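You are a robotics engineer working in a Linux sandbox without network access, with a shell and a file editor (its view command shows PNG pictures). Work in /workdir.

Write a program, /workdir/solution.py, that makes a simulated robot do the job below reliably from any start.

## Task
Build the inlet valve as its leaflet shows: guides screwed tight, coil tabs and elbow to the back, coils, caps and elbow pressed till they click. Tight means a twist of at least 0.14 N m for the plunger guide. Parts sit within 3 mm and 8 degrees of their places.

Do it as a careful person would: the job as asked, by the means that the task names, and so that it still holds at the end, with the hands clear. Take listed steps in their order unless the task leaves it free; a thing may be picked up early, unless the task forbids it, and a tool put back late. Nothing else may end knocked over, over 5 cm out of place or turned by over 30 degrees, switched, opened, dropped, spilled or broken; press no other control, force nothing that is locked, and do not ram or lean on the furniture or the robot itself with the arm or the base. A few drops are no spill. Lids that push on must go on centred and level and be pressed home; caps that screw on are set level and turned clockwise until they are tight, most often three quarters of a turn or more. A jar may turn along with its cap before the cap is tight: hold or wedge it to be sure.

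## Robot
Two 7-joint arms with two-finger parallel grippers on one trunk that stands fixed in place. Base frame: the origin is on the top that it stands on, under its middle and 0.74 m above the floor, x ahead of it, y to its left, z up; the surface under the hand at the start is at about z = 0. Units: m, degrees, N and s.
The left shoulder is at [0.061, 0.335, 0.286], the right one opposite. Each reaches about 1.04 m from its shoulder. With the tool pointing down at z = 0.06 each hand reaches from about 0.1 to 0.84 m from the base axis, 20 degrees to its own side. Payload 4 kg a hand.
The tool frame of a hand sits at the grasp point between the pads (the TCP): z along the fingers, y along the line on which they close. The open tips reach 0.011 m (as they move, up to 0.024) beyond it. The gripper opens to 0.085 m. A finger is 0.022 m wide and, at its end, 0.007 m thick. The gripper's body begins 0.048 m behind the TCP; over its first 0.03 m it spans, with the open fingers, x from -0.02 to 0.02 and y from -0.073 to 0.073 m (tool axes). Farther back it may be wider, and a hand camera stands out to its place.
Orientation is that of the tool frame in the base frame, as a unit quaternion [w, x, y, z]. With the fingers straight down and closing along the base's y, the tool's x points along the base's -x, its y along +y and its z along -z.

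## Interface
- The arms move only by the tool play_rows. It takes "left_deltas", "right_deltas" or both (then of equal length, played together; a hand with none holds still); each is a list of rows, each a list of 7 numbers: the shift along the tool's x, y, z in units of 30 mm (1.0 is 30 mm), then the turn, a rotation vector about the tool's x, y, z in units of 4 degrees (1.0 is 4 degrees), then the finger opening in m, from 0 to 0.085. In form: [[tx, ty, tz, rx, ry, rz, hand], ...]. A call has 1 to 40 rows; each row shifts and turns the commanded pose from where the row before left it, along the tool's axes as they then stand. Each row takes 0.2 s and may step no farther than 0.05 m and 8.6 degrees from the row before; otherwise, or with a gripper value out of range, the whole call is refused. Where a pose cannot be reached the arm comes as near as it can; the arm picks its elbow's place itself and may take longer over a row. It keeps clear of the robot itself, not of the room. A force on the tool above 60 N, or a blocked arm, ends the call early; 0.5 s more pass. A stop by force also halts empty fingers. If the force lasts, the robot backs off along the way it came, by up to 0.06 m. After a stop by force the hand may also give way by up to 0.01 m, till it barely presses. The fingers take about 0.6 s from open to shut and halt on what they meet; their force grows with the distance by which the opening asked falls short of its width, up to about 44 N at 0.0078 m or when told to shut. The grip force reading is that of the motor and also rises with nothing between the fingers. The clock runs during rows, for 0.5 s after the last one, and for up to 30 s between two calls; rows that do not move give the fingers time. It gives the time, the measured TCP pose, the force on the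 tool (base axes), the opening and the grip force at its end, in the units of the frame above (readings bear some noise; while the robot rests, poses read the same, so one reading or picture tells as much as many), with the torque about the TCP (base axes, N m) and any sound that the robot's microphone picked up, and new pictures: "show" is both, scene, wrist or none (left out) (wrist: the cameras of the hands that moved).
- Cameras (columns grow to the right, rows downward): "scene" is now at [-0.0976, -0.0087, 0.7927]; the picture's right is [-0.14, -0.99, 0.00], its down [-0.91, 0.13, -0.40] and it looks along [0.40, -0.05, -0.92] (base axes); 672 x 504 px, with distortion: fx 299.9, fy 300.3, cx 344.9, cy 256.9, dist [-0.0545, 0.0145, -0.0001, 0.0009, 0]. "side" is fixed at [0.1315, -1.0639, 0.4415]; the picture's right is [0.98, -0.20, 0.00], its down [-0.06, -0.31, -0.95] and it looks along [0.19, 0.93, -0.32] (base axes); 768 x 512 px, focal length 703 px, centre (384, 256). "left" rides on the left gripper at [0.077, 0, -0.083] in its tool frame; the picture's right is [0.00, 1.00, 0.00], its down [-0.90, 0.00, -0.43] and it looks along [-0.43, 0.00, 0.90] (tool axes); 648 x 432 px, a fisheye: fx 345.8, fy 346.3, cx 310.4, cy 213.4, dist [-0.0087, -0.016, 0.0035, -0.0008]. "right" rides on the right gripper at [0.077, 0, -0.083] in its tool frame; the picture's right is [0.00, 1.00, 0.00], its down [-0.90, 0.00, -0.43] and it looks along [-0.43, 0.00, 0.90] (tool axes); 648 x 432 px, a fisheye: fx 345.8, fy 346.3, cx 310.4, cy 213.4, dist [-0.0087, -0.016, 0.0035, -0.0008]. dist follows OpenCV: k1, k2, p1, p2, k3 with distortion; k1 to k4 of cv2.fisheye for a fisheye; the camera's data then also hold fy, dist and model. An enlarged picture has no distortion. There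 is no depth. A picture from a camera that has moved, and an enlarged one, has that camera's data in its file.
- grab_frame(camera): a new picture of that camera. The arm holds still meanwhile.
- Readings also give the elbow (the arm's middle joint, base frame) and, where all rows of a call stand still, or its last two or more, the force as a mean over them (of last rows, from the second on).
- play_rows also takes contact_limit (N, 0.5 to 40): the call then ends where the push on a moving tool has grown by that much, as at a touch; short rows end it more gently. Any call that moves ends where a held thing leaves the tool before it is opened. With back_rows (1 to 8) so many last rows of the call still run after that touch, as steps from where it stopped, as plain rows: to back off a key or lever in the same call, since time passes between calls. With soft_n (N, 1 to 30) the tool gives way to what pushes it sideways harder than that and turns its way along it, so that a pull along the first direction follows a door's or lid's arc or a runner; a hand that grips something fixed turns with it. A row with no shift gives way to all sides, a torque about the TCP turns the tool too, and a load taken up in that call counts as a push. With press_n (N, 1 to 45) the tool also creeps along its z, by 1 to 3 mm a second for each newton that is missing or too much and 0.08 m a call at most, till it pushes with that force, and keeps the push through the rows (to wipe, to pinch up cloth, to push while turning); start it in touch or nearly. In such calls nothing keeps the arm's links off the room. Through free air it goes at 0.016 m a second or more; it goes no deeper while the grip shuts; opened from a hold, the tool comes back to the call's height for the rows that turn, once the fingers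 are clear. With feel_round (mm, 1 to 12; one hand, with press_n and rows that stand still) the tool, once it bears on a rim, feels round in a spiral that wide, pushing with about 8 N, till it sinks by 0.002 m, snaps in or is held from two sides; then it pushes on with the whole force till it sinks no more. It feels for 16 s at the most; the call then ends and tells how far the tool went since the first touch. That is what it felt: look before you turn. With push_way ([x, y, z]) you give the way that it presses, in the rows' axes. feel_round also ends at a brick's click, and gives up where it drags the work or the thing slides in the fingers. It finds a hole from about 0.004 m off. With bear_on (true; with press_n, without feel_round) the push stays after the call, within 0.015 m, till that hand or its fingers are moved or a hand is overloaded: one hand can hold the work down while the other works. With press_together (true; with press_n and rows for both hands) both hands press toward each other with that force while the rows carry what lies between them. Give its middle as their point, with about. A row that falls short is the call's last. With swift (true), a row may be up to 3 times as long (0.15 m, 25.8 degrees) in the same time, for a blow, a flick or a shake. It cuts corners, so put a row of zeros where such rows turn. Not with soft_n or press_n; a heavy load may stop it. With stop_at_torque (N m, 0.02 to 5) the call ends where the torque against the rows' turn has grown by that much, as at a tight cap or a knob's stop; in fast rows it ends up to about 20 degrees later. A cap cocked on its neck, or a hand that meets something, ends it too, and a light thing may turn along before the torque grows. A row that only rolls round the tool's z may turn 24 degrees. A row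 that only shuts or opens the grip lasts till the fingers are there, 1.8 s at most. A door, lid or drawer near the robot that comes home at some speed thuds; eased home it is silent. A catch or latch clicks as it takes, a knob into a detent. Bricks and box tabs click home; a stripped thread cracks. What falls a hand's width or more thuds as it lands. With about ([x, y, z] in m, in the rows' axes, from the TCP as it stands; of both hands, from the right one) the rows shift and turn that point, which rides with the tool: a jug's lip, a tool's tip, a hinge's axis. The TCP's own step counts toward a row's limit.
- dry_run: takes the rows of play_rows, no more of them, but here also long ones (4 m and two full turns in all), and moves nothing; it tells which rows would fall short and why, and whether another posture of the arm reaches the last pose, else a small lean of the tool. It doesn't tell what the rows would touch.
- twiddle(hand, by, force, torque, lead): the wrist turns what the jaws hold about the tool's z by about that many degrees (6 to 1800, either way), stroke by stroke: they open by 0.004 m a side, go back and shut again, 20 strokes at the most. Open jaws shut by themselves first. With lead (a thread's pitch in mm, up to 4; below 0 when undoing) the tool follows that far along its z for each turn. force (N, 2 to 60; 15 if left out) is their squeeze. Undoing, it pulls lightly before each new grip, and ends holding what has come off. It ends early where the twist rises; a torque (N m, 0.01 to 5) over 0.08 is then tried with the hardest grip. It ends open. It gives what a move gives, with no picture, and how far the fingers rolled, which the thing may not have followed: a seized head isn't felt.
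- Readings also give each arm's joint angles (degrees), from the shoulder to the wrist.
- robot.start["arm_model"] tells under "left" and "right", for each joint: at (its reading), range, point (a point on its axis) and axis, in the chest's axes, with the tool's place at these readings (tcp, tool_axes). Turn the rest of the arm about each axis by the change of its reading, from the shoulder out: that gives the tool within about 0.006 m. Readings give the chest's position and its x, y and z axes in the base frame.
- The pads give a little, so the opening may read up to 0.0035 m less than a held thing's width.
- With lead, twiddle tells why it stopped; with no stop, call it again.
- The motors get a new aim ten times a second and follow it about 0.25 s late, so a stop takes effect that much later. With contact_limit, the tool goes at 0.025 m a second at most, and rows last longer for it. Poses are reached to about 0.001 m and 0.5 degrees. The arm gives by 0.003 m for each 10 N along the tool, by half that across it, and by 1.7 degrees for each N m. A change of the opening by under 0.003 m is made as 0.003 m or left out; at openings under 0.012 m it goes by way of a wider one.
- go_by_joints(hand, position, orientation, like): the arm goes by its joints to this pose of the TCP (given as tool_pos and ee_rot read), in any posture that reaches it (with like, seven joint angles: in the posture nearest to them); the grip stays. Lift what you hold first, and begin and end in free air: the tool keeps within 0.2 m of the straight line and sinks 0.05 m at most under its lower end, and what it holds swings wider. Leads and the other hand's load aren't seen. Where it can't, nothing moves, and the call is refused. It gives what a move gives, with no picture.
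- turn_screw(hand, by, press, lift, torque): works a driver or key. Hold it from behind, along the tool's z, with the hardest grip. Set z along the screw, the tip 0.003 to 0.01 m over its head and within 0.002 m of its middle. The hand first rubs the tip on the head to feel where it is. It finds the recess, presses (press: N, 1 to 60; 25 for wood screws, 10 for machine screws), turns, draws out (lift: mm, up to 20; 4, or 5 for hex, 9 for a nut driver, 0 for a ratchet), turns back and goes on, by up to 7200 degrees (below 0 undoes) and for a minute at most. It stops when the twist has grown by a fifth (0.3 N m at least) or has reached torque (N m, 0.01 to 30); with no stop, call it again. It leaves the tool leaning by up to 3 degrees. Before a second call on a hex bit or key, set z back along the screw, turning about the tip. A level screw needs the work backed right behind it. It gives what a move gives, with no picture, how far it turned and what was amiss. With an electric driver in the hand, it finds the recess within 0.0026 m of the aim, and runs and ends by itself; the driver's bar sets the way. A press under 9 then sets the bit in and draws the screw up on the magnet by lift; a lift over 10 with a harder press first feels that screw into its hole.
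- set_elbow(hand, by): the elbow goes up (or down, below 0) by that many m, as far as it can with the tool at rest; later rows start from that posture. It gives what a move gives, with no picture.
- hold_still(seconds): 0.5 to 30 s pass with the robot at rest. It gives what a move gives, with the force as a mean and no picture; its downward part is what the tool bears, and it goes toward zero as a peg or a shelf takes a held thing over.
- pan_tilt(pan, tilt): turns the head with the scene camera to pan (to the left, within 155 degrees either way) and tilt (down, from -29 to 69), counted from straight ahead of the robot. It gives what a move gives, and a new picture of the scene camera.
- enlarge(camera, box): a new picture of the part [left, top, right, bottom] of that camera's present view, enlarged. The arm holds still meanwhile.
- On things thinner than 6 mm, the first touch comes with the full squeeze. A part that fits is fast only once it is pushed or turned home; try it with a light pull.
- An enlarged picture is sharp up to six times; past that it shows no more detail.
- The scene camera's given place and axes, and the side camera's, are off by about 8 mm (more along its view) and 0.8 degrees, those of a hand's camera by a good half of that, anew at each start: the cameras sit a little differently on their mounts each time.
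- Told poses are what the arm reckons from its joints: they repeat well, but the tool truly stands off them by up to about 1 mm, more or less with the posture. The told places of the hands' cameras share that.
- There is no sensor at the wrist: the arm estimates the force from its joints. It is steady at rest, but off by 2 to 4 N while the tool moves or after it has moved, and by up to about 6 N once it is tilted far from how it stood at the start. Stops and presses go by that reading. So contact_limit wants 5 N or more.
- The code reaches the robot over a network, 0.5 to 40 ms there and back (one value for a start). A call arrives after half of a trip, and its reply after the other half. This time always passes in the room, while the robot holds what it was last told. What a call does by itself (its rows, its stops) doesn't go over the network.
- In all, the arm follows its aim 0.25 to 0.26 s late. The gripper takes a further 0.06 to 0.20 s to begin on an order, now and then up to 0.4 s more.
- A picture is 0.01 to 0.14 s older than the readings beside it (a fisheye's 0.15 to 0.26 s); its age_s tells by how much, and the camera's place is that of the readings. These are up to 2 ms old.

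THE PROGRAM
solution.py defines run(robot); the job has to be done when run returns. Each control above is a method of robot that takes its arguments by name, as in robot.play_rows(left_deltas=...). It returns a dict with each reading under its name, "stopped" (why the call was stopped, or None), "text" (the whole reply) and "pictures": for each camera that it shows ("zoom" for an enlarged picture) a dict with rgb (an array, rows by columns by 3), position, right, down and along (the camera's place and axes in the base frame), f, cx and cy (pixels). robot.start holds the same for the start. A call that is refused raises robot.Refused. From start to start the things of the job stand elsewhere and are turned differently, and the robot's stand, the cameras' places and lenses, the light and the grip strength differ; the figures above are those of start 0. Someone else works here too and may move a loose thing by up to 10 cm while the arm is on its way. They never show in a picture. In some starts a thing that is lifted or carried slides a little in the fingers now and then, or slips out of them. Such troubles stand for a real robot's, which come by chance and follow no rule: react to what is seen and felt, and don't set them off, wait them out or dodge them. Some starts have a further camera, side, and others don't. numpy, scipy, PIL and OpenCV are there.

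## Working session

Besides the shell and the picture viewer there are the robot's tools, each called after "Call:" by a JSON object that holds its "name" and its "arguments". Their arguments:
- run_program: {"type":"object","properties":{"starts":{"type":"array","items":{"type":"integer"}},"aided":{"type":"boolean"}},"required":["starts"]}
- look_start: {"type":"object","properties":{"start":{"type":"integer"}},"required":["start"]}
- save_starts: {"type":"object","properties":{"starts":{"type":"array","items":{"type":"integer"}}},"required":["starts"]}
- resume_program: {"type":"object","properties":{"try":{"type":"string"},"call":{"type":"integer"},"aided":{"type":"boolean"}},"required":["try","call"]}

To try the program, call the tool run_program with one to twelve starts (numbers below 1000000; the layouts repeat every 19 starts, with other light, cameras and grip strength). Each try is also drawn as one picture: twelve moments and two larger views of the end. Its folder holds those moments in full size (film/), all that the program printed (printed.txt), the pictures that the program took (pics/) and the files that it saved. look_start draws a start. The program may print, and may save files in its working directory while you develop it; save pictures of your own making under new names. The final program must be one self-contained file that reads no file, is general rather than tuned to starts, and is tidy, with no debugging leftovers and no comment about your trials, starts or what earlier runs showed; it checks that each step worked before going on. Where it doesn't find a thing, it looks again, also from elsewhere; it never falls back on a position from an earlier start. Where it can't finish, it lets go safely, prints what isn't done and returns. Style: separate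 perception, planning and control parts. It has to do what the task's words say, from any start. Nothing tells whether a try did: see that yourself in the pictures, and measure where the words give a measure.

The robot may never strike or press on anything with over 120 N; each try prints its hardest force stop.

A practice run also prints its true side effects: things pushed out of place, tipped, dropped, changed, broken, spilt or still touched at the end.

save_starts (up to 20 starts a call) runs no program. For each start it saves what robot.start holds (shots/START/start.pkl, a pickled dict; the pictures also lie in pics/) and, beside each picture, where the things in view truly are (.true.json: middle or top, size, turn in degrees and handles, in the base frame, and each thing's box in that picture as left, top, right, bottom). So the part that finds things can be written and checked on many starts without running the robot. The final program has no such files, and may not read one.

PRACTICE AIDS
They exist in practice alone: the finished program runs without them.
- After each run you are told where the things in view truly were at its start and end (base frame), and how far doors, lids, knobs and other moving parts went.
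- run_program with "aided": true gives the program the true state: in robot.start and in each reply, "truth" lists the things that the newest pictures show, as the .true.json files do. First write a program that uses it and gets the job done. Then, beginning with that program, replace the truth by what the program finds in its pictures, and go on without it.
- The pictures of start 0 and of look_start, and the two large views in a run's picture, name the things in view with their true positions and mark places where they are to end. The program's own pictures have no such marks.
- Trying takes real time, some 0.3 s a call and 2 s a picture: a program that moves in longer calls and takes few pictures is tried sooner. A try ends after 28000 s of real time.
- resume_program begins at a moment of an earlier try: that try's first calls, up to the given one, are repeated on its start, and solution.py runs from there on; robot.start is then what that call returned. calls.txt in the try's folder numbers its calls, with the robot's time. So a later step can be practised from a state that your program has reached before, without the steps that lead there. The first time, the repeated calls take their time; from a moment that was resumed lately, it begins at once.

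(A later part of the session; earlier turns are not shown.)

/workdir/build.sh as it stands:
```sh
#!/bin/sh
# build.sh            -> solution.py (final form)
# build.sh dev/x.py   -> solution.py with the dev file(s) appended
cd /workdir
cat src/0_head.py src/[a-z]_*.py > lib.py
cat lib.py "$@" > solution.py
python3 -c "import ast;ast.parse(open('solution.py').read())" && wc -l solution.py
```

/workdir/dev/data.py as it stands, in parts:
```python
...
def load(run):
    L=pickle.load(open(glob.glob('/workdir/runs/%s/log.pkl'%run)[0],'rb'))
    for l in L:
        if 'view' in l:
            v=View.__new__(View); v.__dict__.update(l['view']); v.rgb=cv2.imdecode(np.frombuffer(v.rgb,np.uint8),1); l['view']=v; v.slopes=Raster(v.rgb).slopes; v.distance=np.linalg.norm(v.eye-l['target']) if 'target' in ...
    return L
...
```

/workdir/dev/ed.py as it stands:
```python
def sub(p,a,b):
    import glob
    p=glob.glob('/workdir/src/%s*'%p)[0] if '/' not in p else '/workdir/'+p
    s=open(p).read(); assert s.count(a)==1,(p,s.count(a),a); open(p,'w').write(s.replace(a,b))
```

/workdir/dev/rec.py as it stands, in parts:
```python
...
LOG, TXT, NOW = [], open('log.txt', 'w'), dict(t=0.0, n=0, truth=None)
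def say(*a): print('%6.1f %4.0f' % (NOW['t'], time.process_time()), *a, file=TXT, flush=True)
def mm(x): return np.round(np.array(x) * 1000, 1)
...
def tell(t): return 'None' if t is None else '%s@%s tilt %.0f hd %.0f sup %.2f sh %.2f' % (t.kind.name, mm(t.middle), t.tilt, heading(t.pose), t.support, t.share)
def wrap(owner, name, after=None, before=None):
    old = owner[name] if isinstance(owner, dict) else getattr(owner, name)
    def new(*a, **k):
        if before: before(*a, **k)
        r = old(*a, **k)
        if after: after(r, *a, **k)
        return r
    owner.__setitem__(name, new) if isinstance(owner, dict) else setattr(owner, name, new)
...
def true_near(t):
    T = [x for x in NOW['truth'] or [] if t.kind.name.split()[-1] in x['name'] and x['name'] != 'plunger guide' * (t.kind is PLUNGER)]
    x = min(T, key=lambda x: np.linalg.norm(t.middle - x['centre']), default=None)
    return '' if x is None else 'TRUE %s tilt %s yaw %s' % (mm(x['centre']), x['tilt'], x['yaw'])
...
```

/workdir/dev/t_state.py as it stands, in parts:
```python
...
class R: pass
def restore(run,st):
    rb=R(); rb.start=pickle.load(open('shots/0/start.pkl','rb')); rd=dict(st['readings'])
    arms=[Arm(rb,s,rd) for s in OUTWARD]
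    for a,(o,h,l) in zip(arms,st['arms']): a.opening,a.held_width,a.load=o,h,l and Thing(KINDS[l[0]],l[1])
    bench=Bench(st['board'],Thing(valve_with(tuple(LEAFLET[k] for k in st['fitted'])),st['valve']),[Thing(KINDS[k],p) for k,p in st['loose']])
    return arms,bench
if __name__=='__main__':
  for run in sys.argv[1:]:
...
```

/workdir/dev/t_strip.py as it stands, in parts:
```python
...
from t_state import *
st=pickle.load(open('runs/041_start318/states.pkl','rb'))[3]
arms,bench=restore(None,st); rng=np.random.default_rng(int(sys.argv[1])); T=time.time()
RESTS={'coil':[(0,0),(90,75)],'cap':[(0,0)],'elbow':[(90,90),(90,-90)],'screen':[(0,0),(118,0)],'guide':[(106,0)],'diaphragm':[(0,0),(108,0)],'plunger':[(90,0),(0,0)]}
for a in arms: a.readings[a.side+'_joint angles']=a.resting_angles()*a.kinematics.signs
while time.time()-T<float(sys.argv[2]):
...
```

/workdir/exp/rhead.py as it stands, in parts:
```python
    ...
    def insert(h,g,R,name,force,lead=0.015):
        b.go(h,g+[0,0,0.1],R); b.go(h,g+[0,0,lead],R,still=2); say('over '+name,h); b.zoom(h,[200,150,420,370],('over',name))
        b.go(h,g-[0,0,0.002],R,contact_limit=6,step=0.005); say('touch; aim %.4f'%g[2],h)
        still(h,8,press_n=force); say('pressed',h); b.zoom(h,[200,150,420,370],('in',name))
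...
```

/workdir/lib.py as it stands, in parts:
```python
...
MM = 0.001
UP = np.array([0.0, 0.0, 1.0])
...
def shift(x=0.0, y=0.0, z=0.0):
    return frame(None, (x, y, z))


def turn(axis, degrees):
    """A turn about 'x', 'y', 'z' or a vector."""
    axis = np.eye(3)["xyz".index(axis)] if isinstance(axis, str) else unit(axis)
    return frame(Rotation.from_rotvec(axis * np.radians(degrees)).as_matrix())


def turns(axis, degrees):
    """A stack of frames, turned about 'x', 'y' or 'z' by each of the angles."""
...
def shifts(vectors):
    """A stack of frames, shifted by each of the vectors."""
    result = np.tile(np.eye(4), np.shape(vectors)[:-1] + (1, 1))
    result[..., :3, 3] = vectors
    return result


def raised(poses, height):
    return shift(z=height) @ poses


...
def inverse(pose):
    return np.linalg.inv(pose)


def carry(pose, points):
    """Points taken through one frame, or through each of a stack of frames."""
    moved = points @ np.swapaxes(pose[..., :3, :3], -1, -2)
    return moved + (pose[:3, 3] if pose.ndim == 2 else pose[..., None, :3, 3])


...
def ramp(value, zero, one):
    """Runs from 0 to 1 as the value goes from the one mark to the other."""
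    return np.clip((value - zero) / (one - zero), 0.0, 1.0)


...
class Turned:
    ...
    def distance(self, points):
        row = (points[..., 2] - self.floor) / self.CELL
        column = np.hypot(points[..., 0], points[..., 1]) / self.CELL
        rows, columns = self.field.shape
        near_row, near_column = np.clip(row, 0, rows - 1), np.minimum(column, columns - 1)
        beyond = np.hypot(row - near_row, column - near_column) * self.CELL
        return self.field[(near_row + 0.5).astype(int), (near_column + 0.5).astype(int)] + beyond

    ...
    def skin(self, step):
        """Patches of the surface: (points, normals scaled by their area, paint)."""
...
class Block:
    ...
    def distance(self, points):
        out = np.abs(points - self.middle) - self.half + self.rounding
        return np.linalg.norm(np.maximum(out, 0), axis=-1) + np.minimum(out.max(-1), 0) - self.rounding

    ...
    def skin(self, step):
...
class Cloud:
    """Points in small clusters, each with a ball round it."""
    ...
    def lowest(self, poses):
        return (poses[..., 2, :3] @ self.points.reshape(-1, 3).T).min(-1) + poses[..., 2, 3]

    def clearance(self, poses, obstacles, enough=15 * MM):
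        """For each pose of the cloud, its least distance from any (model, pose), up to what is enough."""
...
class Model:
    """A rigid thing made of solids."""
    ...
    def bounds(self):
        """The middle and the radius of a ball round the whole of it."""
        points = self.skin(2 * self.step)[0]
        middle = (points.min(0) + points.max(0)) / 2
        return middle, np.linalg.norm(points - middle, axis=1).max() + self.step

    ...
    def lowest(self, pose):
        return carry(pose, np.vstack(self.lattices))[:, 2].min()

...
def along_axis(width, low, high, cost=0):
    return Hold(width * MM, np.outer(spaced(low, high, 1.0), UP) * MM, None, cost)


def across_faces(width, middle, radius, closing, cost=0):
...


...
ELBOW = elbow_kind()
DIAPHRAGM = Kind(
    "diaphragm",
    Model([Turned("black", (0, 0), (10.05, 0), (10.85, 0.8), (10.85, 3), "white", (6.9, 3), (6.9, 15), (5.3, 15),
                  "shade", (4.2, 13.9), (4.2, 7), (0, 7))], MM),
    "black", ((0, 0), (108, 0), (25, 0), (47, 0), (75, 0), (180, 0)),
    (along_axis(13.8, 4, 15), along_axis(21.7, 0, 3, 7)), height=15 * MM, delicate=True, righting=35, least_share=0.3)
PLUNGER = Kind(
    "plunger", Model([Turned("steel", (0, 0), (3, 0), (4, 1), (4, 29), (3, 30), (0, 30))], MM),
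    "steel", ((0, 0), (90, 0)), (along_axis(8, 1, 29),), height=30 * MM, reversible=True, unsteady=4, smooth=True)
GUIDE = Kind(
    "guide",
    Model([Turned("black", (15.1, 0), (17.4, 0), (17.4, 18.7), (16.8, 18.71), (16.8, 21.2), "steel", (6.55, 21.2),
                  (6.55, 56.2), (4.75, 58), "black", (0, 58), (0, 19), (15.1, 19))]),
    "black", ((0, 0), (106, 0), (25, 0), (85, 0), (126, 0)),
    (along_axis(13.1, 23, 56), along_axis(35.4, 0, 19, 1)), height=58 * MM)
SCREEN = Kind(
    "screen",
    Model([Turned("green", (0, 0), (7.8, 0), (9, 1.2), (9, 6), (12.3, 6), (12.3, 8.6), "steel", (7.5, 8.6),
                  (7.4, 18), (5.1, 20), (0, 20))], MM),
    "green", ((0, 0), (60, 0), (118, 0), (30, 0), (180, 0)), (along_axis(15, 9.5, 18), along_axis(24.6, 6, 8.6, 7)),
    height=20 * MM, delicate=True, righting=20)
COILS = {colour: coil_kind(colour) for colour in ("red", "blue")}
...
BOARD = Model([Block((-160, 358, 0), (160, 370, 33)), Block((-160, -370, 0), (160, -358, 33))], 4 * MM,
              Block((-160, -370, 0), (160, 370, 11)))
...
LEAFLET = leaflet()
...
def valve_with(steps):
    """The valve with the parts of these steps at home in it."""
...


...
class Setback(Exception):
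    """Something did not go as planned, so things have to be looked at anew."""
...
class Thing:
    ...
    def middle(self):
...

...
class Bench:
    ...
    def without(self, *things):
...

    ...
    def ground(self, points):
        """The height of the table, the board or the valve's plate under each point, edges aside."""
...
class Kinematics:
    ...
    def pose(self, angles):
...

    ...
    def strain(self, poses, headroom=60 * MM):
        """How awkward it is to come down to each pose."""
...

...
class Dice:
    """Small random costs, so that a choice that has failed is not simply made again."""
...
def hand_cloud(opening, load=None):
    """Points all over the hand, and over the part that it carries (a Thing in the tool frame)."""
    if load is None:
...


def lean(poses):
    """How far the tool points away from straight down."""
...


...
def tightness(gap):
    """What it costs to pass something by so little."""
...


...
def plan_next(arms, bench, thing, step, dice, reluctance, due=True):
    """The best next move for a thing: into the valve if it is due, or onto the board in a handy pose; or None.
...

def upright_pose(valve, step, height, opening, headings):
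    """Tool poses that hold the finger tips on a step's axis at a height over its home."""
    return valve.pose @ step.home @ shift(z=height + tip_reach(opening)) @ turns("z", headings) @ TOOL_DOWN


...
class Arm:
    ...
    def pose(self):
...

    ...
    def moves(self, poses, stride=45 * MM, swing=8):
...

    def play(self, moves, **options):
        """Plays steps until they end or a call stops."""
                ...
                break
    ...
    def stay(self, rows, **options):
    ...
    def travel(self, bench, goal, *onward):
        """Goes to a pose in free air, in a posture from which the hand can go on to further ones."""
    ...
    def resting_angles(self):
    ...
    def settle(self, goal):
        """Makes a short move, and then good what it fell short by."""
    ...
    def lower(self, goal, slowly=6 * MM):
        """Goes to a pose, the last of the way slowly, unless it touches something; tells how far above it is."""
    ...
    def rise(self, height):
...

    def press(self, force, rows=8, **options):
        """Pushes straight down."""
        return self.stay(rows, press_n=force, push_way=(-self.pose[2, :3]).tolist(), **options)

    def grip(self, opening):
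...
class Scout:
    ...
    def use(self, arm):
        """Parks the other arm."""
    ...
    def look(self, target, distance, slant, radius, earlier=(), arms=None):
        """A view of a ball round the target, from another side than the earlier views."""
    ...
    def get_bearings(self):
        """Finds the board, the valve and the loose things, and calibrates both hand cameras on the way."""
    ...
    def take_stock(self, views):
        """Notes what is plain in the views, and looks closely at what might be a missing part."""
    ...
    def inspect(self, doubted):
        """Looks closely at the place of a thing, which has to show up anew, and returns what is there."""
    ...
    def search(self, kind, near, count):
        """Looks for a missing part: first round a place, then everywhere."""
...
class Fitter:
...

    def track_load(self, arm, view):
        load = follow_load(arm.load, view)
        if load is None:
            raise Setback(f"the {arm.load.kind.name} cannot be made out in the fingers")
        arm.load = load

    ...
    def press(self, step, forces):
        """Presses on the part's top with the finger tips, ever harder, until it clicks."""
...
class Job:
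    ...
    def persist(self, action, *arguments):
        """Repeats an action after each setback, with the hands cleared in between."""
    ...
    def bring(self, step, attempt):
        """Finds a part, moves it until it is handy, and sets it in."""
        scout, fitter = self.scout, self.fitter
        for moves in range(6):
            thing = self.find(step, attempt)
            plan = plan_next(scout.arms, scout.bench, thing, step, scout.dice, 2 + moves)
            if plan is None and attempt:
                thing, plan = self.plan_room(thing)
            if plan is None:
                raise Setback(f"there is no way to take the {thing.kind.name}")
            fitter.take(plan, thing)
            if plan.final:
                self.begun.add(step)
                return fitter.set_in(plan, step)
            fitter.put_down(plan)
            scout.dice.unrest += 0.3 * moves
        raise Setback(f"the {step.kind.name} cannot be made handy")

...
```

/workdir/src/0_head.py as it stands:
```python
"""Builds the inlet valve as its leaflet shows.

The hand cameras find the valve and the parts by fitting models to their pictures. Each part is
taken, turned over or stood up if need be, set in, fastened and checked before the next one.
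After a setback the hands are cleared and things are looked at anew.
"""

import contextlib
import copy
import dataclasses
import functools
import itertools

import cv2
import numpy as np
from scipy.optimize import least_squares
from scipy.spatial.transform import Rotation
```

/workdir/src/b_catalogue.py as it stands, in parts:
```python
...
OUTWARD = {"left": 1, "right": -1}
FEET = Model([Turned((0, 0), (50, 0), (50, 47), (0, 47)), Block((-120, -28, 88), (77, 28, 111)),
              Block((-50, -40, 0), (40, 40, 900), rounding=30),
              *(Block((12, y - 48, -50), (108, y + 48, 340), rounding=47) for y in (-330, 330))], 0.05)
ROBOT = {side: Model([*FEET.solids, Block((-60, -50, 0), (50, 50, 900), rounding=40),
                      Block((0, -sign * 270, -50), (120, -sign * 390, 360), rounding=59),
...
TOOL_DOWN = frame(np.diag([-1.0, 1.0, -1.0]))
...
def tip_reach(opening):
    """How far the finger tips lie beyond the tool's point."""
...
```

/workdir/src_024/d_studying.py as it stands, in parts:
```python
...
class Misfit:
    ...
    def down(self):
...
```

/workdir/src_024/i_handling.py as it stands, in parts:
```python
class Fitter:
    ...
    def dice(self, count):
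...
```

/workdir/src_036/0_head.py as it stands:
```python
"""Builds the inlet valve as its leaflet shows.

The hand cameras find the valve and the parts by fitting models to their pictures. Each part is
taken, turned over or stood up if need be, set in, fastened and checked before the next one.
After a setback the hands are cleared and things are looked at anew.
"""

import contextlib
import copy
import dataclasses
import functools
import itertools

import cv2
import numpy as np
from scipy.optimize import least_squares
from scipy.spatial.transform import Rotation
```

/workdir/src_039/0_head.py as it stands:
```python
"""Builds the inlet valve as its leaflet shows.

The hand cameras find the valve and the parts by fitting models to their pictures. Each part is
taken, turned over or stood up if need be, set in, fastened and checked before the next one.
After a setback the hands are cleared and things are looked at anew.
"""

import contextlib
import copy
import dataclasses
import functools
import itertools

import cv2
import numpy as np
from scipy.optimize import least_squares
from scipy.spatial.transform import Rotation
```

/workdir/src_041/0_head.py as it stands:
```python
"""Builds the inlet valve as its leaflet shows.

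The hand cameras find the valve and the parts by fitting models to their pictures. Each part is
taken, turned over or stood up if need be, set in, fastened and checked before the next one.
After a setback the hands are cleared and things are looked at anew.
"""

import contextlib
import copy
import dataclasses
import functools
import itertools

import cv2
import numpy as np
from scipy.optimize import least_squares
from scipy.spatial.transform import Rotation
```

```bash
cd /workdir && cat > dev/t_wall.py <<'EOF'
"""parts that have rolled against something: is there a plan?  t_wall.py seed count"""
import sys; sys.path.insert(0,'dev')
from t_state import *
st=pickle.load(open('runs/041_start318/states.pkl','rb'))[3]
arms,bench=restore(None,st)
RESTS={'coil':[(0,0),(90,75),(90,-105)],'cap':[(0,0),(90,0)],'elbow':[(90,90),(90,-90)],'screen':[(0,0),(118,0),(60,0)],'guide':[(106,0)],'diaphragm':[(0,0),(108,0),(108,0)],'plunger':[(90,0)]}
for a in arms: a.readings[a.side+'_joint angles']=a.resting_angles()*a.kinematics.signs
def case(seed):
    rng=np.random.default_rng(seed)
    i=rng.integers(len(LEAFLET)); step=LEAFLET[i]; K=step.kind
    bench.valve.kind=valve_with(tuple(LEAFLET[:i])); R=RESTS[K.name.split()[-1]]; tilt,spin=R[rng.integers(len(R))]
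    pts0=K.model.skin(2*MM)[0]; bodies=[(BOARD,bench.board)]+[t.body for t in bench.fixed]
    on_plate=seed%3==0
    while True:
        x,y=(bench.valve.pose[:2,3]+rng.uniform(-.065,.065,2)) if on_plate else (rng.uniform(.14,.48),rng.uniform(-.45,.3))
        p=turn('z',rng.uniform(0,360))@turn('y',tilt)@turn('z',spin)@shifts(-K.model.bounds[0]); p=shift(x,y)@p
        level=bench.ground(np.array([[x,y,0]]))[0]; p=raised(p,level-K.model.lowest(p)); pts=carry(p,pts0); high=pts[pts[:,2]>level+.006]
        g=min(m.distance(carry(inverse(q),pts)).min() for m,q in bodies); g2=min(m.distance(carry(inverse(q),high)).min() for m,q in bodies)
        if g>-.0005 and (on_plate or g2<.003): break
    th=Thing(K,p); bench.loose=[th]
    return th,step,'%4d %-10s %3d %.3f %.3f z %.0f'%(seed,K.name.replace(' ','_'),tilt,x,y,level*1e3)
if __name__=='__main__':
  for seed in (map(int,sys.argv[2:]) if sys.argv[1]=='-' else range(int(sys.argv[1]),int(sys.argv[1])+int(sys.argv[2]))):
    th,step,s=case(seed); t0=time.time()
    pl=plan_next(arms,bench,th,step,Dice(),2)
    print(s,'NONE' if pl is None else 'cost %.1f width %.0f'%(pl.cost,pl.width*1e3),'%.0fs'%(time.time()-t0),flush=True)
EOF
export OMP_NUM_THREADS=1 OPENBLAS_NUM_THREADS=1; python3 dev/t_wall.py 0 60 > /tmp/w1.txt 2>&1 & python3 dev/t_wall.py 60 60 > /tmp/w2.txt 2>&1; wait; cat /tmp/w1.txt /tmp/w2.txt > /tmp/w0.txt; wc -l /tmp/w0.txt; grep "NONE\|rror" /tmp/w0.txt | sort -k2,3
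```

```text
120 /tmp/w0.txt
  55 blue_cap    90 0.160 -0.432 z 0 NONE 2s
  66 blue_cap    90 0.332 -0.035 z 25 NONE 3s
  99 blue_cap    90 0.327 -0.111 z 25 NONE 3s
  28 blue_coil   90 0.319 0.258 z 11 NONE 5s
  90 blue_coil   90 0.329 -0.116 z 25 NONE 5s
 115 blue_coil   90 0.257 -0.416 z 11 NONE 6s
  14 diaphragm  108 0.194 -0.428 z 11 NONE 3s
  35 diaphragm  108 0.168 -0.317 z 0 NONE 3s
  47 diaphragm  108 0.206 0.008 z 11 NONE 3s
  74 diaphragm  108 0.332 -0.057 z 25 NONE 3s
 107 diaphragm  108 0.252 -0.085 z 25 NONE 3s
 117 diaphragm  108 0.318 -0.102 z 25 NONE 3s
  77 elbow       90 0.155 -0.392 z 0 NONE 5s
  94 elbow       90 0.159 -0.139 z 0 NONE 6s
  24 plunger     90 0.217 -0.047 z 25 NONE 3s
  36 plunger     90 0.320 -0.111 z 25 NONE 4s
  38 plunger     90 0.171 0.042 z 0 NONE 3s
  56 plunger     90 0.255 -0.070 z 25 NONE 3s
  98 plunger     90 0.229 -0.026 z 25 NONE 4s
 105 plunger     90 0.318 -0.032 z 25 NONE 3s
 116 plunger     90 0.438 0.268 z 11 NONE 3s
  12 red_coil     0 0.329 -0.118 z 25 NONE 3s
  76 red_coil    90 0.299 -0.420 z 11 NONE 5s
  83 screen       0 0.253 -0.080 z 25 NONE 6s
  91 screen       0 0.327 -0.053 z 25 NONE 6s
  22 screen     118 0.351 -0.081 z 11 NONE 6s
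  73 screen     118 0.215 -0.426 z 11 NONE 5s
  78 screen     118 0.254 -0.069 z 25 NONE 6s
```

```bash
cd /workdir && python3 - <<'EOF'
import sys; sys.path.insert(0,'dev')
from ed import sub
sub('b_cat','''@dataclasses.dataclass(eq=False)
class Kind:''','''def end_to_end(length, radius):
    """The last resort, for a part that lies along a wall."""
    return across_faces(length, (0, 0, length / 2), radius, (0, 0, 1), 9)


@dataclasses.dataclass(eq=False)
class Kind:''')
sub('b_cat','''    return Kind(f"{colour} cap", model, colour, rests, (along_axis(32.5, 0, 32),), height=33 * MM)''',
'''    holds = along_axis(32.5, 0, 32), end_to_end(33, 14.5)
    return Kind(f"{colour} cap", model, colour, rests, holds, height=33 * MM)''')
sub('b_cat','''    (along_axis(13.8, 4, 15), along_axis(21.7, 0, 3, 7)), height=15 * MM, delicate=True, righting=35, least_share=0.3)''',
'''    (along_axis(13.8, 4, 15), along_axis(21.7, 0, 3, 7), end_to_end(15, 5.5)), height=15 * MM, delicate=True,
    righting=35, least_share=0.3)''')
sub('b_cat','''    "steel", ((0, 0), (90, 0)), (along_axis(8, 1, 29),), height=30 * MM, reversible=True, unsteady=4, smooth=True)''',
'''    "steel", ((0, 0), (90, 0)), (along_axis(8, 1, 29), end_to_end(30, 1.5)), height=30 * MM, reversible=True,
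    unsteady=4, smooth=True)''')
sub('b_cat','''    "green", ((0, 0), (60, 0), (118, 0), (30, 0), (180, 0)), (along_axis(15, 9.5, 18), along_axis(24.6, 6, 8.6, 7)),
    height=20 * MM, delicate=True, righting=20)''','''    "green", ((0, 0), (60, 0), (118, 0), (30, 0), (180, 0)),
    (along_axis(15, 9.5, 18), along_axis(24.6, 6, 8.6, 7), end_to_end(20, 4.5)), height=20 * MM, delicate=True,
    righting=20)''')
EOF
sh build.sh dev/rec.py; export OMP_NUM_THREADS=1 OPENBLAS_NUM_THREADS=1
S=$(grep NONE /tmp/w0.txt | awk '{print $1}'); python3 dev/t_wall.py - $(echo "$S" | head -14) > /tmp/w1.txt 2>&1 & python3 dev/t_wall.py - $(echo "$S" | tail -14) > /tmp/w2.txt 2>&1; wait; cat /tmp/w1.txt /tmp/w2.txt | sort -k2,3
```

```text
2720 solution.py
  55 blue_cap    90 0.160 -0.432 z 0 cost 20.7 width 33 4s
  66 blue_cap    90 0.332 -0.035 z 25 NONE 3s
  99 blue_cap    90 0.327 -0.111 z 25 NONE 5s
  28 blue_coil   90 0.319 0.258 z 11 NONE 6s
  90 blue_coil   90 0.329 -0.116 z 25 NONE 8s
 115 blue_coil   90 0.257 -0.416 z 11 NONE 6s
  14 diaphragm  108 0.194 -0.428 z 11 NONE 4s
  35 diaphragm  108 0.168 -0.317 z 0 cost 24.5 width 15 4s
  47 diaphragm  108 0.206 0.008 z 11 cost 21.6 width 15 3s
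  74 diaphragm  108 0.332 -0.057 z 25 cost 24.8 width 15 5s
 107 diaphragm  108 0.252 -0.085 z 25 NONE 4s
 117 diaphragm  108 0.318 -0.102 z 25 NONE 4s
  77 elbow       90 0.155 -0.392 z 0 NONE 5s
  94 elbow       90 0.159 -0.139 z 0 NONE 6s
  24 plunger     90 0.217 -0.047 z 25 cost 23.1 width 30 5s
  36 plunger     90 0.320 -0.111 z 25 NONE 5s
  38 plunger     90 0.171 0.042 z 0 NONE 4s
  56 plunger     90 0.255 -0.070 z 25 NONE 5s
  98 plunger     90 0.229 -0.026 z 25 cost 22.3 width 30 5s
 105 plunger     90 0.318 -0.032 z 25 NONE 4s
 116 plunger     90 0.438 0.268 z 11 NONE 5s
  12 red_coil     0 0.329 -0.118 z 25 NONE 3s
  76 red_coil    90 0.299 -0.420 z 11 NONE 6s
  83 screen       0 0.253 -0.080 z 25 NONE 6s
  91 screen       0 0.327 -0.053 z 25 NONE 7s
  22 screen     118 0.351 -0.081 z 11 NONE 7s
  73 screen     118 0.215 -0.426 z 11 NONE 6s
  78 screen     118 0.254 -0.069 z 25 NONE 7s
```

```bash
cd /workdir && python3 - <<'EOF'
import sys; sys.path.insert(0,'dev')
from ed import sub
import shutil
old=open('src_041/b_catalogue.py').read(); new=open('src/b_catalogue.py').read()
a=old.index('FEET = Model('); b=old.index('ROBOT = {'); c=new.index('FEET = Model('); d=new.index('ROBOT = {')
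open('src/b_catalogue.py','w').write(old[:a]+new[c:d]+old[b:])
sub('f_plans','''def upright_pose(''','''def ways_out(bench, thing, dice):
    """Level shifts along which a thing can slide to where it has more room, and their costs."""
    obstacles = bench.obstacles("left")
    compass = turns("z", range(0, 360, 15))[:, :3, 0]
    body, ways = Cloud(carry(thing.pose, thing.kind.model.skin(2 * MM)[0])), 40 * MM * compass
    gaps = np.min([body.clearance(shifts(share * ways + 2 * MM * UP), obstacles, 2 * MM)
                   for share in (0.1, 0.25, 0.5, 0.75)], axis=0)
    low = np.array([*thing.middle[:2], thing.kind.model.lowest(thing.pose) + 5 * MM])
    around = (low + ways)[:, None] + np.vstack([compass * (thing.radius + more * MM) for more in (0, 10, 20)])
    crowded = np.any([model.distance(carry(inverse(pose), around)) < 0 for model, pose in obstacles], axis=0)
    astray = np.linalg.norm(low + ways - bench.board[:3, 3], axis=1)
    return ways, 8 * crowded.mean(1) + 8 * ramp(gaps, 0.5 * MM, -6 * MM) + 10 * astray + dice(len(ways))


def plan_drag(arms, bench, thing, dice):
    """For a thing that is hemmed in: the arm, its pose with shut tips on the thing's top, and the way to drag it."""
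    bench, points = bench.without(thing), carry(thing.pose, thing.kind.model.skin(MM)[0])
    top = points[points[:, 2] > points[:, 2].max() - 0.7 * MM].mean(0)
    tips = [turn("y", slant) @ TOOL_DOWN @ shift(-x * MM, -y * MM, -tip_reach(0)) for y in (0, -5, 5)
            for slant, x in ((0, 0), (0, -8), (0, 8), (20, -11), (-20, 11), (40, -11), (-40, 11))]
    poses = (shifts(top) @ turns("z", range(0, 360, 15))[:, None] @ np.array(tips)).reshape(-1, 4, 4)
    off_centre = np.linalg.norm(carry(poses, tip_reach(0) * UP[None])[:, 0] - top, axis=1)
    (ways, way_costs), hand, options = ways_out(bench, thing, dice), hand_cloud(0), []

    def squeeze(arm, chosen, moves):
        stack = np.vstack([shifts(move) @ poses[chosen] for move in moves])
        return tightness(hand.clearance(stack, bench.obstacles(arm.side), 4 * MM).reshape(len(moves), -1).min(0))

    for arm in arms:
        costs = arm.kinematics.strain(poses) + 100 * off_centre + lean(poses) / 30 + dice(len(poses)) + 0.5 * arm.parked
        costs += squeeze(arm, slice(None), np.outer((0, 15, 30), UP) * MM)
        chosen = np.argsort(costs)[:30]
        for index in np.argsort(way_costs)[:6]:
            total = costs[chosen] + way_costs[index] + squeeze(arm, chosen, np.outer((0.25, 0.5, 0.75, 1), ways[index]))
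            options.append((total.min(), arm, poses[chosen[total.argmin()]], ways[index]))
    cost, *best = min(options, key=lambda option: option[0])
    if not np.isfinite(cost):
        raise Setback(f"there is no way to reach the {thing.kind.name}")
    return best


def upright_pose(''')
sub('i_hand','''    def track_load(self, arm, view):''','''    def drag(self, thing):
        """Draws a thing into the open, with the finger tips resting lightly on it."""
        arm, tool, way = plan_drag(self.scout.arms, self.bench, thing, self.scout.dice)
        self.last_place = thing.middle + way
        self.scout.use(arm).grip(0)
        arm.travel(self.bench, raised(tool, 25 * MM), tool)
        arm.settle(raised(tool, 25 * MM))
        if arm.lower(raised(tool, -0.5 * MM)) > 5 * MM:
            raise Setback(f"the hand met something on its way down to the {thing.kind.name}")
        arm.press(5, 3, way=way)
        arm.rise(30 * MM)

    def track_load(self, arm, view):''')
sub('g_control','''    def press(self, force, rows=8, **options):
        """Pushes straight down."""
        return self.stay(rows, press_n=force, push_way=(-self.pose[2, :3]).tolist(), **options)
''','''    def press(self, force, rows=8, way=(0, 0, 0), **options):
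        """Pushes straight down for some rows, and then along a level way, if there is one."""
        onward = self.moves([shifts(way) @ self.pose], 2.5 * MM) if np.any(way) else []
        return self.play([*np.zeros((rows, 6)), *onward], press_n=force, push_way=(-self.pose[2, :3]).tolist(),
                         **options)
''')
sub('j_job','''            if plan is None:
                raise Setback(f"there is no way to take the {thing.kind.name}")
''','''                if plan is None:
                    fitter.drag(thing)
            if plan is None:
                raise Setback(f"there was no way to take the {thing.kind.name}")
''')
EOF
sh build.sh dev/rec.py; cat > dev/t_drag.py <<'EOF'
import sys; sys.path.insert(0,'dev')
from t_wall import *
for seed in map(int,sys.argv[1:]):
    th,step,s=case(seed); t0=time.time(); dice=Dice()
    for k in range(3):
        try: arm,tool,way=plan_drag(arms,bench,th,dice)
        except Setback as e: s+=' NOREACH'; break
        s+=' | %s lean %.0f way %s %.0fs'%(arm.side[0],lean(tool),(way[:2]*1e3).round(),time.time()-t0)
        p=shifts(way*.7)@th.pose; level=bench.ground(carry(p,th.kind.model.bounds[0])[None])[0]
        th=Thing(th.kind,raised(p,level-th.kind.model.lowest(p))); bench.loose=[th]
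        pl=plan_next(arms,bench,th,step,dice,2); dice.unrest+=.6
        if pl: s+=' ok %.0f'%pl.cost; break
    print(s,flush=True)
EOF
export OMP_NUM_THREADS=1 OPENBLAS_NUM_THREADS=1
S=$(grep NONE /tmp/w0.txt | awk '{print $1}'); python3 dev/t_drag.py $(echo "$S" | head -14) > /tmp/w1.txt 2>&1 & python3 dev/t_drag.py $(echo "$S" | tail -14) > /tmp/w2.txt 2>&1; wait; cat /tmp/w1.txt /tmp/w2.txt | sort -k2,3
```

```text
2768 solution.py
  55 blue_cap    90 0.160 -0.432 z 0 | r lean 40 way [-35.  20.] 1s ok 9
  66 blue_cap    90 0.332 -0.035 z 25 | l lean 0 way [ 39. -10.] 2s ok 8
  99 blue_cap    90 0.327 -0.111 z 25 | l lean 0 way [40.  0.] 2s ok 8
  28 blue_coil   90 0.319 0.258 z 11 | r lean 0 way [ -0. -40.] 1s ok 8
  90 blue_coil   90 0.329 -0.116 z 25 | l lean 0 way [40.  0.] 2s ok 14
 115 blue_coil   90 0.257 -0.416 z 11 | r lean 20 way [10. 39.] 1s ok 9
  14 diaphragm  108 0.194 -0.428 z 11 | l lean 20 way [20. 35.] 1s ok 14
  35 diaphragm  108 0.168 -0.317 z 0 | l lean 20 way [-20.  35.] 1s ok 21
  47 diaphragm  108 0.206 0.008 z 11 | l lean 0 way [35. 20.] 1s ok 7
  74 diaphragm  108 0.332 -0.057 z 25 | l lean 0 way [40.  0.] 1s ok 7
 107 diaphragm  108 0.252 -0.085 z 25 | l lean 0 way [-39.  10.] 1s | l lean 0 way [-39. -10.] 6s | l lean 0 way [-28.  28.] 10s
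 117 diaphragm  108 0.318 -0.102 z 25 | l lean 0 way [ 39. -10.] 1s | r lean 0 way [ 35. -20.] 5s ok 7
  77 elbow       90 0.155 -0.392 z 0 | l lean 20 way [-28. -28.] 1s ok 11
  94 elbow       90 0.159 -0.139 z 0 | l lean 0 way [-28.  28.] 1s ok 4
  24 plunger     90 0.217 -0.047 z 25 | l lean 0 way [-20. -35.] 1s NOREACH
  36 plunger     90 0.320 -0.111 z 25 | l lean 0 way [40.  0.] 1s | l lean 0 way [40.  0.] 6s ok 11
  38 plunger     90 0.171 0.042 z 0 | r lean 0 way [-28. -28.] 1s ok 8
  56 plunger     90 0.255 -0.070 z 25 | l lean 0 way [-39. -10.] 1s ok 18
  98 plunger     90 0.229 -0.026 z 25 NOREACH
 105 plunger     90 0.318 -0.032 z 25 | l lean 0 way [40.  0.] 1s | l lean 0 way [ 35. -20.] 7s ok 9
 116 plunger     90 0.438 0.268 z 11 | l lean 0 way [-10. -39.] 1s ok 7
  12 red_coil     0 0.329 -0.118 z 25 | l lean 0 way [40.  0.] 2s | r lean 0 way [35. 20.] 6s ok 0
  76 red_coil    90 0.299 -0.420 z 11 | r lean 0 way [ 0. 40.] 1s ok 9
  83 screen       0 0.253 -0.080 z 25 | l lean 0 way [-40.   0.] 2s ok 4
  91 screen       0 0.327 -0.053 z 25 | l lean 0 way [40.  0.] 2s ok 5
  22 screen     118 0.351 -0.081 z 11 NOREACH
  73 screen     118 0.215 -0.426 z 11 | l lean 20 way [10. 39.] 1s ok 12
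  78 screen     118 0.254 -0.069 z 25 | l lean 0 way [-39. -10.] 2s | r lean 0 way [-40.   0.] 10s ok 31
```

```bash
cd /workdir && cat > dev/x_drag.py <<'EOF'


# ---- drag test ----
def dragging(job):
    sc = job.scout; NOW['job'] = job
    job.persist(lambda attempt: sc.get_bearings())
    def once(attempt, kind, lying):
        if attempt > 1: return
        known = sorted((t for t in sc.bench.loose if t.kind is kind), key=lambda t: -t.tilt)
        found = [t for t in sc.inspect(known[0]) if t.kind is kind]
        if not found:
            sc.search(kind, known[0].middle, 0); raise Setback('lost')
        thing = min(found, key=lambda t: np.linalg.norm(t.middle - known[0].middle))
        say('=== DRAG', tell(thing), true_near(thing))
        job.fitter.drag(thing)
        sc.look(job.fitter.last_place, 0.22, 15, 0.09)
        say('    after', true_near(Thing(kind, shifts(job.fitter.last_place - thing.middle) @ thing.pose)))
        sc.take_stock([sc.look(job.fitter.last_place, 0.22, 25, 0.09)])
        sc.bench.loose = sc.bench.without(thing).loose
        sc.inspect(Thing(kind, shifts(job.fitter.last_place - thing.middle) @ thing.pose))
    for kind in (PLUNGER, ELBOW, COILS['red'], GUIDE, SCREEN, DIAPHRAGM, SCREEN, DIAPHRAGM): job.persist(once, kind, True)
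Job.run = dragging
wrap(G, 'plan_drag', lambda r, *a: say('  dragplan', r[0].side, 'lean', lean(r[1]), mm(r[1][:3, 3]), 'way', mm(r[2])))
EOF
sh build.sh dev/rec.py dev/x_drag.py
```

```text
2791 solution.py
```

Call:
{"name": "run_program", "arguments": {"starts": [14], "aided": true}}

```text
start 14: the program ran to its end; ended at 558 s after 323 calls; force stops 0; side effects: none; picture: runs/043_start14/film.png
truly, at the start (base frame, m): valve diaphragm middle [0.205, 0.102, 0.019], turned -77.0 degrees; steel plunger middle [0.154, 0.092, 0.015], turned -60.0 degrees; filter screen middle [0.4, 0.16, 0.021], turned -16.0 degrees; valve diaphragm middle [0.332, -0.359, 0.019], turned 77.0 degrees; steel plunger middle [0.319, 0.055, 0.026], turned 94.0 degrees; filter screen middle [0.31, -0.279, 0.021], turned -165.0 degrees; plunger guide middle [0.149, 0.172, 0.014], turned -16.0 degrees; red coil middle [0.152, -0.169, 0.016], turned -66.0 degrees; red dust cap middle [0.263, 0.257, 0.028], turned 152.0 degrees; plunger guide middle [0.161, -0.037, 0.014], turned 106.0 degrees; blue coil middle [0.427, -0.079, 0.027], turned 168.0 degrees; blue dust cap middle [0.413, -0.17, 0.028], turned 107.0 degrees; outlet elbow middle [0.424, 0.011, 0.02], turned -37.0 degrees; valve leaflet middle [0.611, -0.35, 0.133], turned -90.0 degrees; valve job board middle [0.341, -0.08, 0.017], turned -90.0 degrees; valve body middle [0.271, -0.08, 0.034], turned -90.0 degrees
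truly, at the end (base frame, m): valve diaphragm middle [0.22, 0.108, 0.019], turned -165.0 degrees; steel plunger middle [0.154, 0.092, 0.015], turned -60.0 degrees; filter screen middle [0.4, 0.16, 0.021], turned -16.0 degrees; valve diaphragm middle [0.332, -0.359, 0.019], turned 77.0 degrees; steel plunger middle [0.331, 0.042, 0.015], turned 45.0 degrees; filter screen middle [0.321, -0.297, 0.021], turned -168.0 degrees; plunger guide middle [0.153, 0.142, 0.014], turned -111.0 degrees; red coil middle [0.134, -0.137, 0.016], turned -66.0 degrees; red dust cap middle [0.263, 0.257, 0.028], turned 152.0 degrees; plunger guide middle [0.161, -0.037, 0.014], turned 106.0 degrees; blue coil middle [0.427, -0.079, 0.027], turned 168.0 degrees; blue dust cap middle [0.413, -0.17, 0.028], turned 107.0 degrees; outlet elbow middle [0.394, -0.007, 0.02], turned -164.0 degrees
Not done: elbow (outlet), diaphragm (red seat), diaphragm (blue seat), plunger (red seat), plunger (blue seat), guide (red seat), guide (blue seat), red coil (red seat), blue coil (blue seat), screen (red inlet), screen (blue inlet), red cap (red inlet), blue cap (blue inlet)
```

```bash
cd /workdir; grep -v "study\|stock\|HOPERR\|valve v" runs/043_start14/log.txt | cut -c12-210 | grep -v END
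```

```text
 calibrate [ 1.2 -2.8  0.8 -0.7  0.5 -0.1] valve@[270.2 -80.1  34. ] tilt 0 hd -0 sup 0.60 sh 0.00
 calibrate [ 2.5  1.4 -7.1 -0.   0.1 -0. ] valve@[270.4 -81.4  34. ] tilt 0 hd -0 sup 0.56 sh 0.00
 === DRAG plunger@[318.9  53.7  26. ] tilt 0 hd 0 sup 0.38 sh 0.37 TRUE [319.  55.  26.] tilt 0 yaw 94.0
   dragplan right lean 0.0 [318.9  53.7  64.5] way [ 28.3 -28.3   0. ]
   grip 0 -> 0.0 g 41.5 F [ 1.3 -0.9 -1.7] Tz -0.03 dT 0.01
   #86 r play_rows {'contact_limit': 7} [318.7  53.6  64.8] F [1.9 0.3 0.8] Tz 0.13 w 0.0 g 41.5   
   lower [ 0.2 -0.1 -0.8  0.1 -0.1  0.3]
   #87 r play_rows {'press_n': 5} [347.7  24.6  41.1] F [ 1.6 -1.4 -0.3] Tz 0.21 w 0.0 g 41.5   
     after TRUE [331.  42.  15.] tilt 90 yaw 45.0
 === DRAG elbow@[423.7   9.6  20. ] tilt 90 hd -24 sup 0.57 sh 0.58 TRUE [424.  11.  20.] tilt 90 yaw -37.0
   dragplan right lean 0.0 [415.3  20.2  52.7] way [-34.6 -20.    0. ]
   grip 0 -> 0.0 g 41.2 F [1.5 0.7 0. ] Tz -0.08 dT 0.00
   #117 r play_rows {'contact_limit': 7} [415.4  20.2  52.8] F [ 0.5 -0.4  2.9] Tz 0.22 w 0.0 g 41.5   
   lower [-0.   0.  -0.6 -0.  -0.1  0. ]
   #118 r play_rows {'press_n': 5} [383.9   1.4  52.6] F [3.4 0.7 5.2] Tz 0.02 w 0.0 g 42.4   
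     after TRUE [394.  -7.  20.] tilt 90 yaw -164.0
 === DRAG red coil@[ 149.5 -171.6   16. ] tilt 0 hd 24 sup 0.38 sh 0.51 TRUE [ 152. -169.   16.] tilt 0 yaw -66.0
   dragplan left lean 0.0 [ 142.2 -174.9   55.5] way [-20.   34.6   0. ]
   grip 0 -> 0.0 g 36.5 F [ 2.9  0.  -1.3] Tz 0.21 dT -0.04
   #148 l play_rows {'contact_limit': 7} [ 142.2 -175.4   55.9] F [-0.5  1.2  0.2] Tz 0.03 w 0.0 g 37.6   
   lower [ 0.5 -0.  -0.9 -0.5  0.  -0. ]
   #149 l play_rows {'press_n': 5} [ 124.7 -142.6   55.7] F [ 4.3 -2.   5.8] Tz -0.04 w 0.0 g 41.2   
     after TRUE [ 134. -137.   16.] tilt 0 yaw -66.0
 === DRAG guide@[147.9 171.8  13.8] tilt 106 hd 165 sup 0.58 sh 0.24 TRUE [149. 172.  14.] tilt 107 yaw -16.0
   dragplan right lean 0.0 [126.6 178.3  61.6] way [-28.3 -28.3   0. ]
   grip 0 -> 0.0 g 41.9 F [ 1.1 -0.7 -1.2] Tz 0.04 dT 0.00
   #179 r play_rows {'contact_limit': 7} [126.5 177.9  63.2] F [ 1.1 -0.3  2.5] Tz 0.0 w 0.0 g 42.4   
   lower [-0.4  0.  -2.1 -0.1 -0.2 -0.3]
   #180 r play_rows {'press_n': 5} [ 97.8 150.3  53.3] F [2.  0.5 1. ] Tz 0.02 w 0.0 g 41.8   
     after TRUE [153. 142.  14.] tilt 106 yaw -111.0
 === DRAG screen@[ 309.3 -280.2   21. ] tilt 0 hd 0 sup 0.42 sh 0.38 TRUE [ 310. -279.   21.] tilt 0 yaw -165.0
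   dragplan left lean 0.0 [ 309.3 -280.2   54.5] way [10.4 38.6  0. ]
   grip 0 -> 0.0 g 37.5 F [ 1.6 -1.1 -3.2] Tz 0.12 dT -0.01
   #211 l play_rows {'contact_limit': 7} [ 309.  -280.8   54.8] F [ 1.3 -1.1 -1.6] Tz 0.07 w 0.0 g 37.0   
   lower [-0.4  0.5 -0.8 -0.4  0.1 -0.2]
   #212 l play_rows {'press_n': 5} [ 319.7 -246.1   54.4] F [ 1.5 -3.   3.9] Tz -0.09 w 0.0 g 41.4   
     after TRUE [ 321. -243.   21.] tilt 0 yaw -166.0
 === DRAG diaphragm@[204.7 100.6  18.5] tilt 0 hd -0 sup 0.43 sh 0.44 TRUE [205. 102.  19.] tilt 0 yaw -77.0
   dragplan right lean 0.0 [204.7 100.7  49.4] way [ 20.  -34.6   0. ]
   grip 0 -> 0.0 g 41.6 F [ 0.4 -0.8 -1.2] Tz -0.03 dT 0.00
   #242 r play_rows {'contact_limit': 7} [204.4 101.1  50. ] F [2.  0.  1.3] Tz 0.15 w 0.0 g 41.2   
   lower [ 0.4 -0.4 -1.1 -0.3 -0.2 -0. ]
   #243 r play_rows {'press_n': 5} [224.8  65.4  37.5] F [0.5 0.4 0.3] Tz 0.11 w 0.0 g 41.3   
     after TRUE [220. 108.  19.] tilt 0 yaw -165.0
 === DRAG screen@[ 320.  -245.2   21. ] tilt 0 hd 0 sup 0.52 sh 0.40 TRUE [ 321. -243.   21.] tilt 0 yaw -166.0
   dragplan left lean 0.0 [ 320.  -245.1   54.5] way [ 0. 40.  0.]
   grip 0 -> 0.0 g 36.9 F [ 1.6  0.5 -2.1] Tz 0.15 dT -0.02
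   #273 l play_rows {'contact_limit': 7} [ 320.1 -244.4   54. ] F [ 1.4  0.3 -1.6] Tz 0.01 w 0.0 g 37.4   
   lower [-0.1  0.7  0.   0.   0.3  0. ]
   #274 l play_rows {'press_n': 5} [ 319.3 -208.8   34.7] F [ 0.7 -5.5  3.6] Tz 0.05 w 0.0 g 37.6   
     after TRUE [ 321. -297.   21.] tilt 0 yaw -168.0
 === DRAG diaphragm@[219.4 106.2  18.5] tilt 0 hd -0 sup 0.50 sh 0.45 TRUE [220. 108.  19.] tilt 0 yaw -165.0
   dragplan right lean 0.0 [219.4 106.2  49.4] way [ 20.  -34.6   0. ]
   grip 0 -> 0.0 g 41.9 F [ 0.7 -1.5 -1.9] Tz -0.02 dT 0.02
   #306 r play_rows {'contact_limit': 7} [219.7 106.5  49.8] F [1.7 0.4 0.8] Tz 0.11 w 0.0 g 42.1   
   lower [-0.3  0.3 -0.9 -0.1 -0.5  0.1]
   #307 r play_rows {'press_n': 5} [238.9  75.2  34.9] F [-1.4  4.4  5.1] Tz -0.06 w 0.0 g 42.0   
     after TRUE [220. 108.  19.] tilt 0 yaw -165.0
```

```bash
cd /workdir && for f in runs/0[2-4]*/log.txt; do a=$(grep -c "no way to take" $f); b=$(grep -c "SETBACK.*\(held thing left\|did not come up\|cannot be made out\)" $f); [ $a -gt 0 -o $b -gt 0 ] && echo "$f drops=$b noway=$a"; done | awk '{print} END{print NR}' | tail -50; ls runs/0[2-4]*/log.txt | wc -l
```

```text
runs/022_start0/log.txt drops=1 noway=0
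runs/024_start59/log.txt drops=2 noway=0
runs/026_start84/log.txt drops=1 noway=0
runs/026_start87/log.txt drops=1 noway=0
runs/027_start101/log.txt drops=1 noway=0
runs/027_start104/log.txt drops=1 noway=1
runs/027_start108/log.txt drops=1 noway=0
runs/033_start112/log.txt drops=0 noway=4
runs/033_start117/log.txt drops=1 noway=0
runs/033_start121/log.txt drops=1 noway=0
runs/033_start125/log.txt drops=0 noway=2
runs/034_start119/log.txt drops=0 noway=4
runs/034_start127/log.txt drops=2 noway=2
runs/034_start128/log.txt drops=0 noway=1
runs/034_start129/log.txt drops=1 noway=7
runs/034_start130/log.txt drops=0 noway=3
runs/034_start131/log.txt drops=1 noway=2
runs/034_start133/log.txt drops=0 noway=5
runs/034_start138/log.txt drops=0 noway=3
runs/035_start150/log.txt drops=1 noway=0
runs/035_start153/log.txt drops=3 noway=0
runs/035_start162/log.txt drops=2 noway=2
runs/035_start167/log.txt drops=1 noway=0
runs/036_start304/log.txt drops=1 noway=0
runs/036_start315/log.txt drops=1 noway=0
runs/039_start309/log.txt drops=1 noway=0
runs/039_start311/log.txt drops=2 noway=0
runs/041_start318/log.txt drops=1 noway=5
runs/041_start323/log.txt drops=4 noway=0
runs/041_start328/log.txt drops=1 noway=0
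30
100
```

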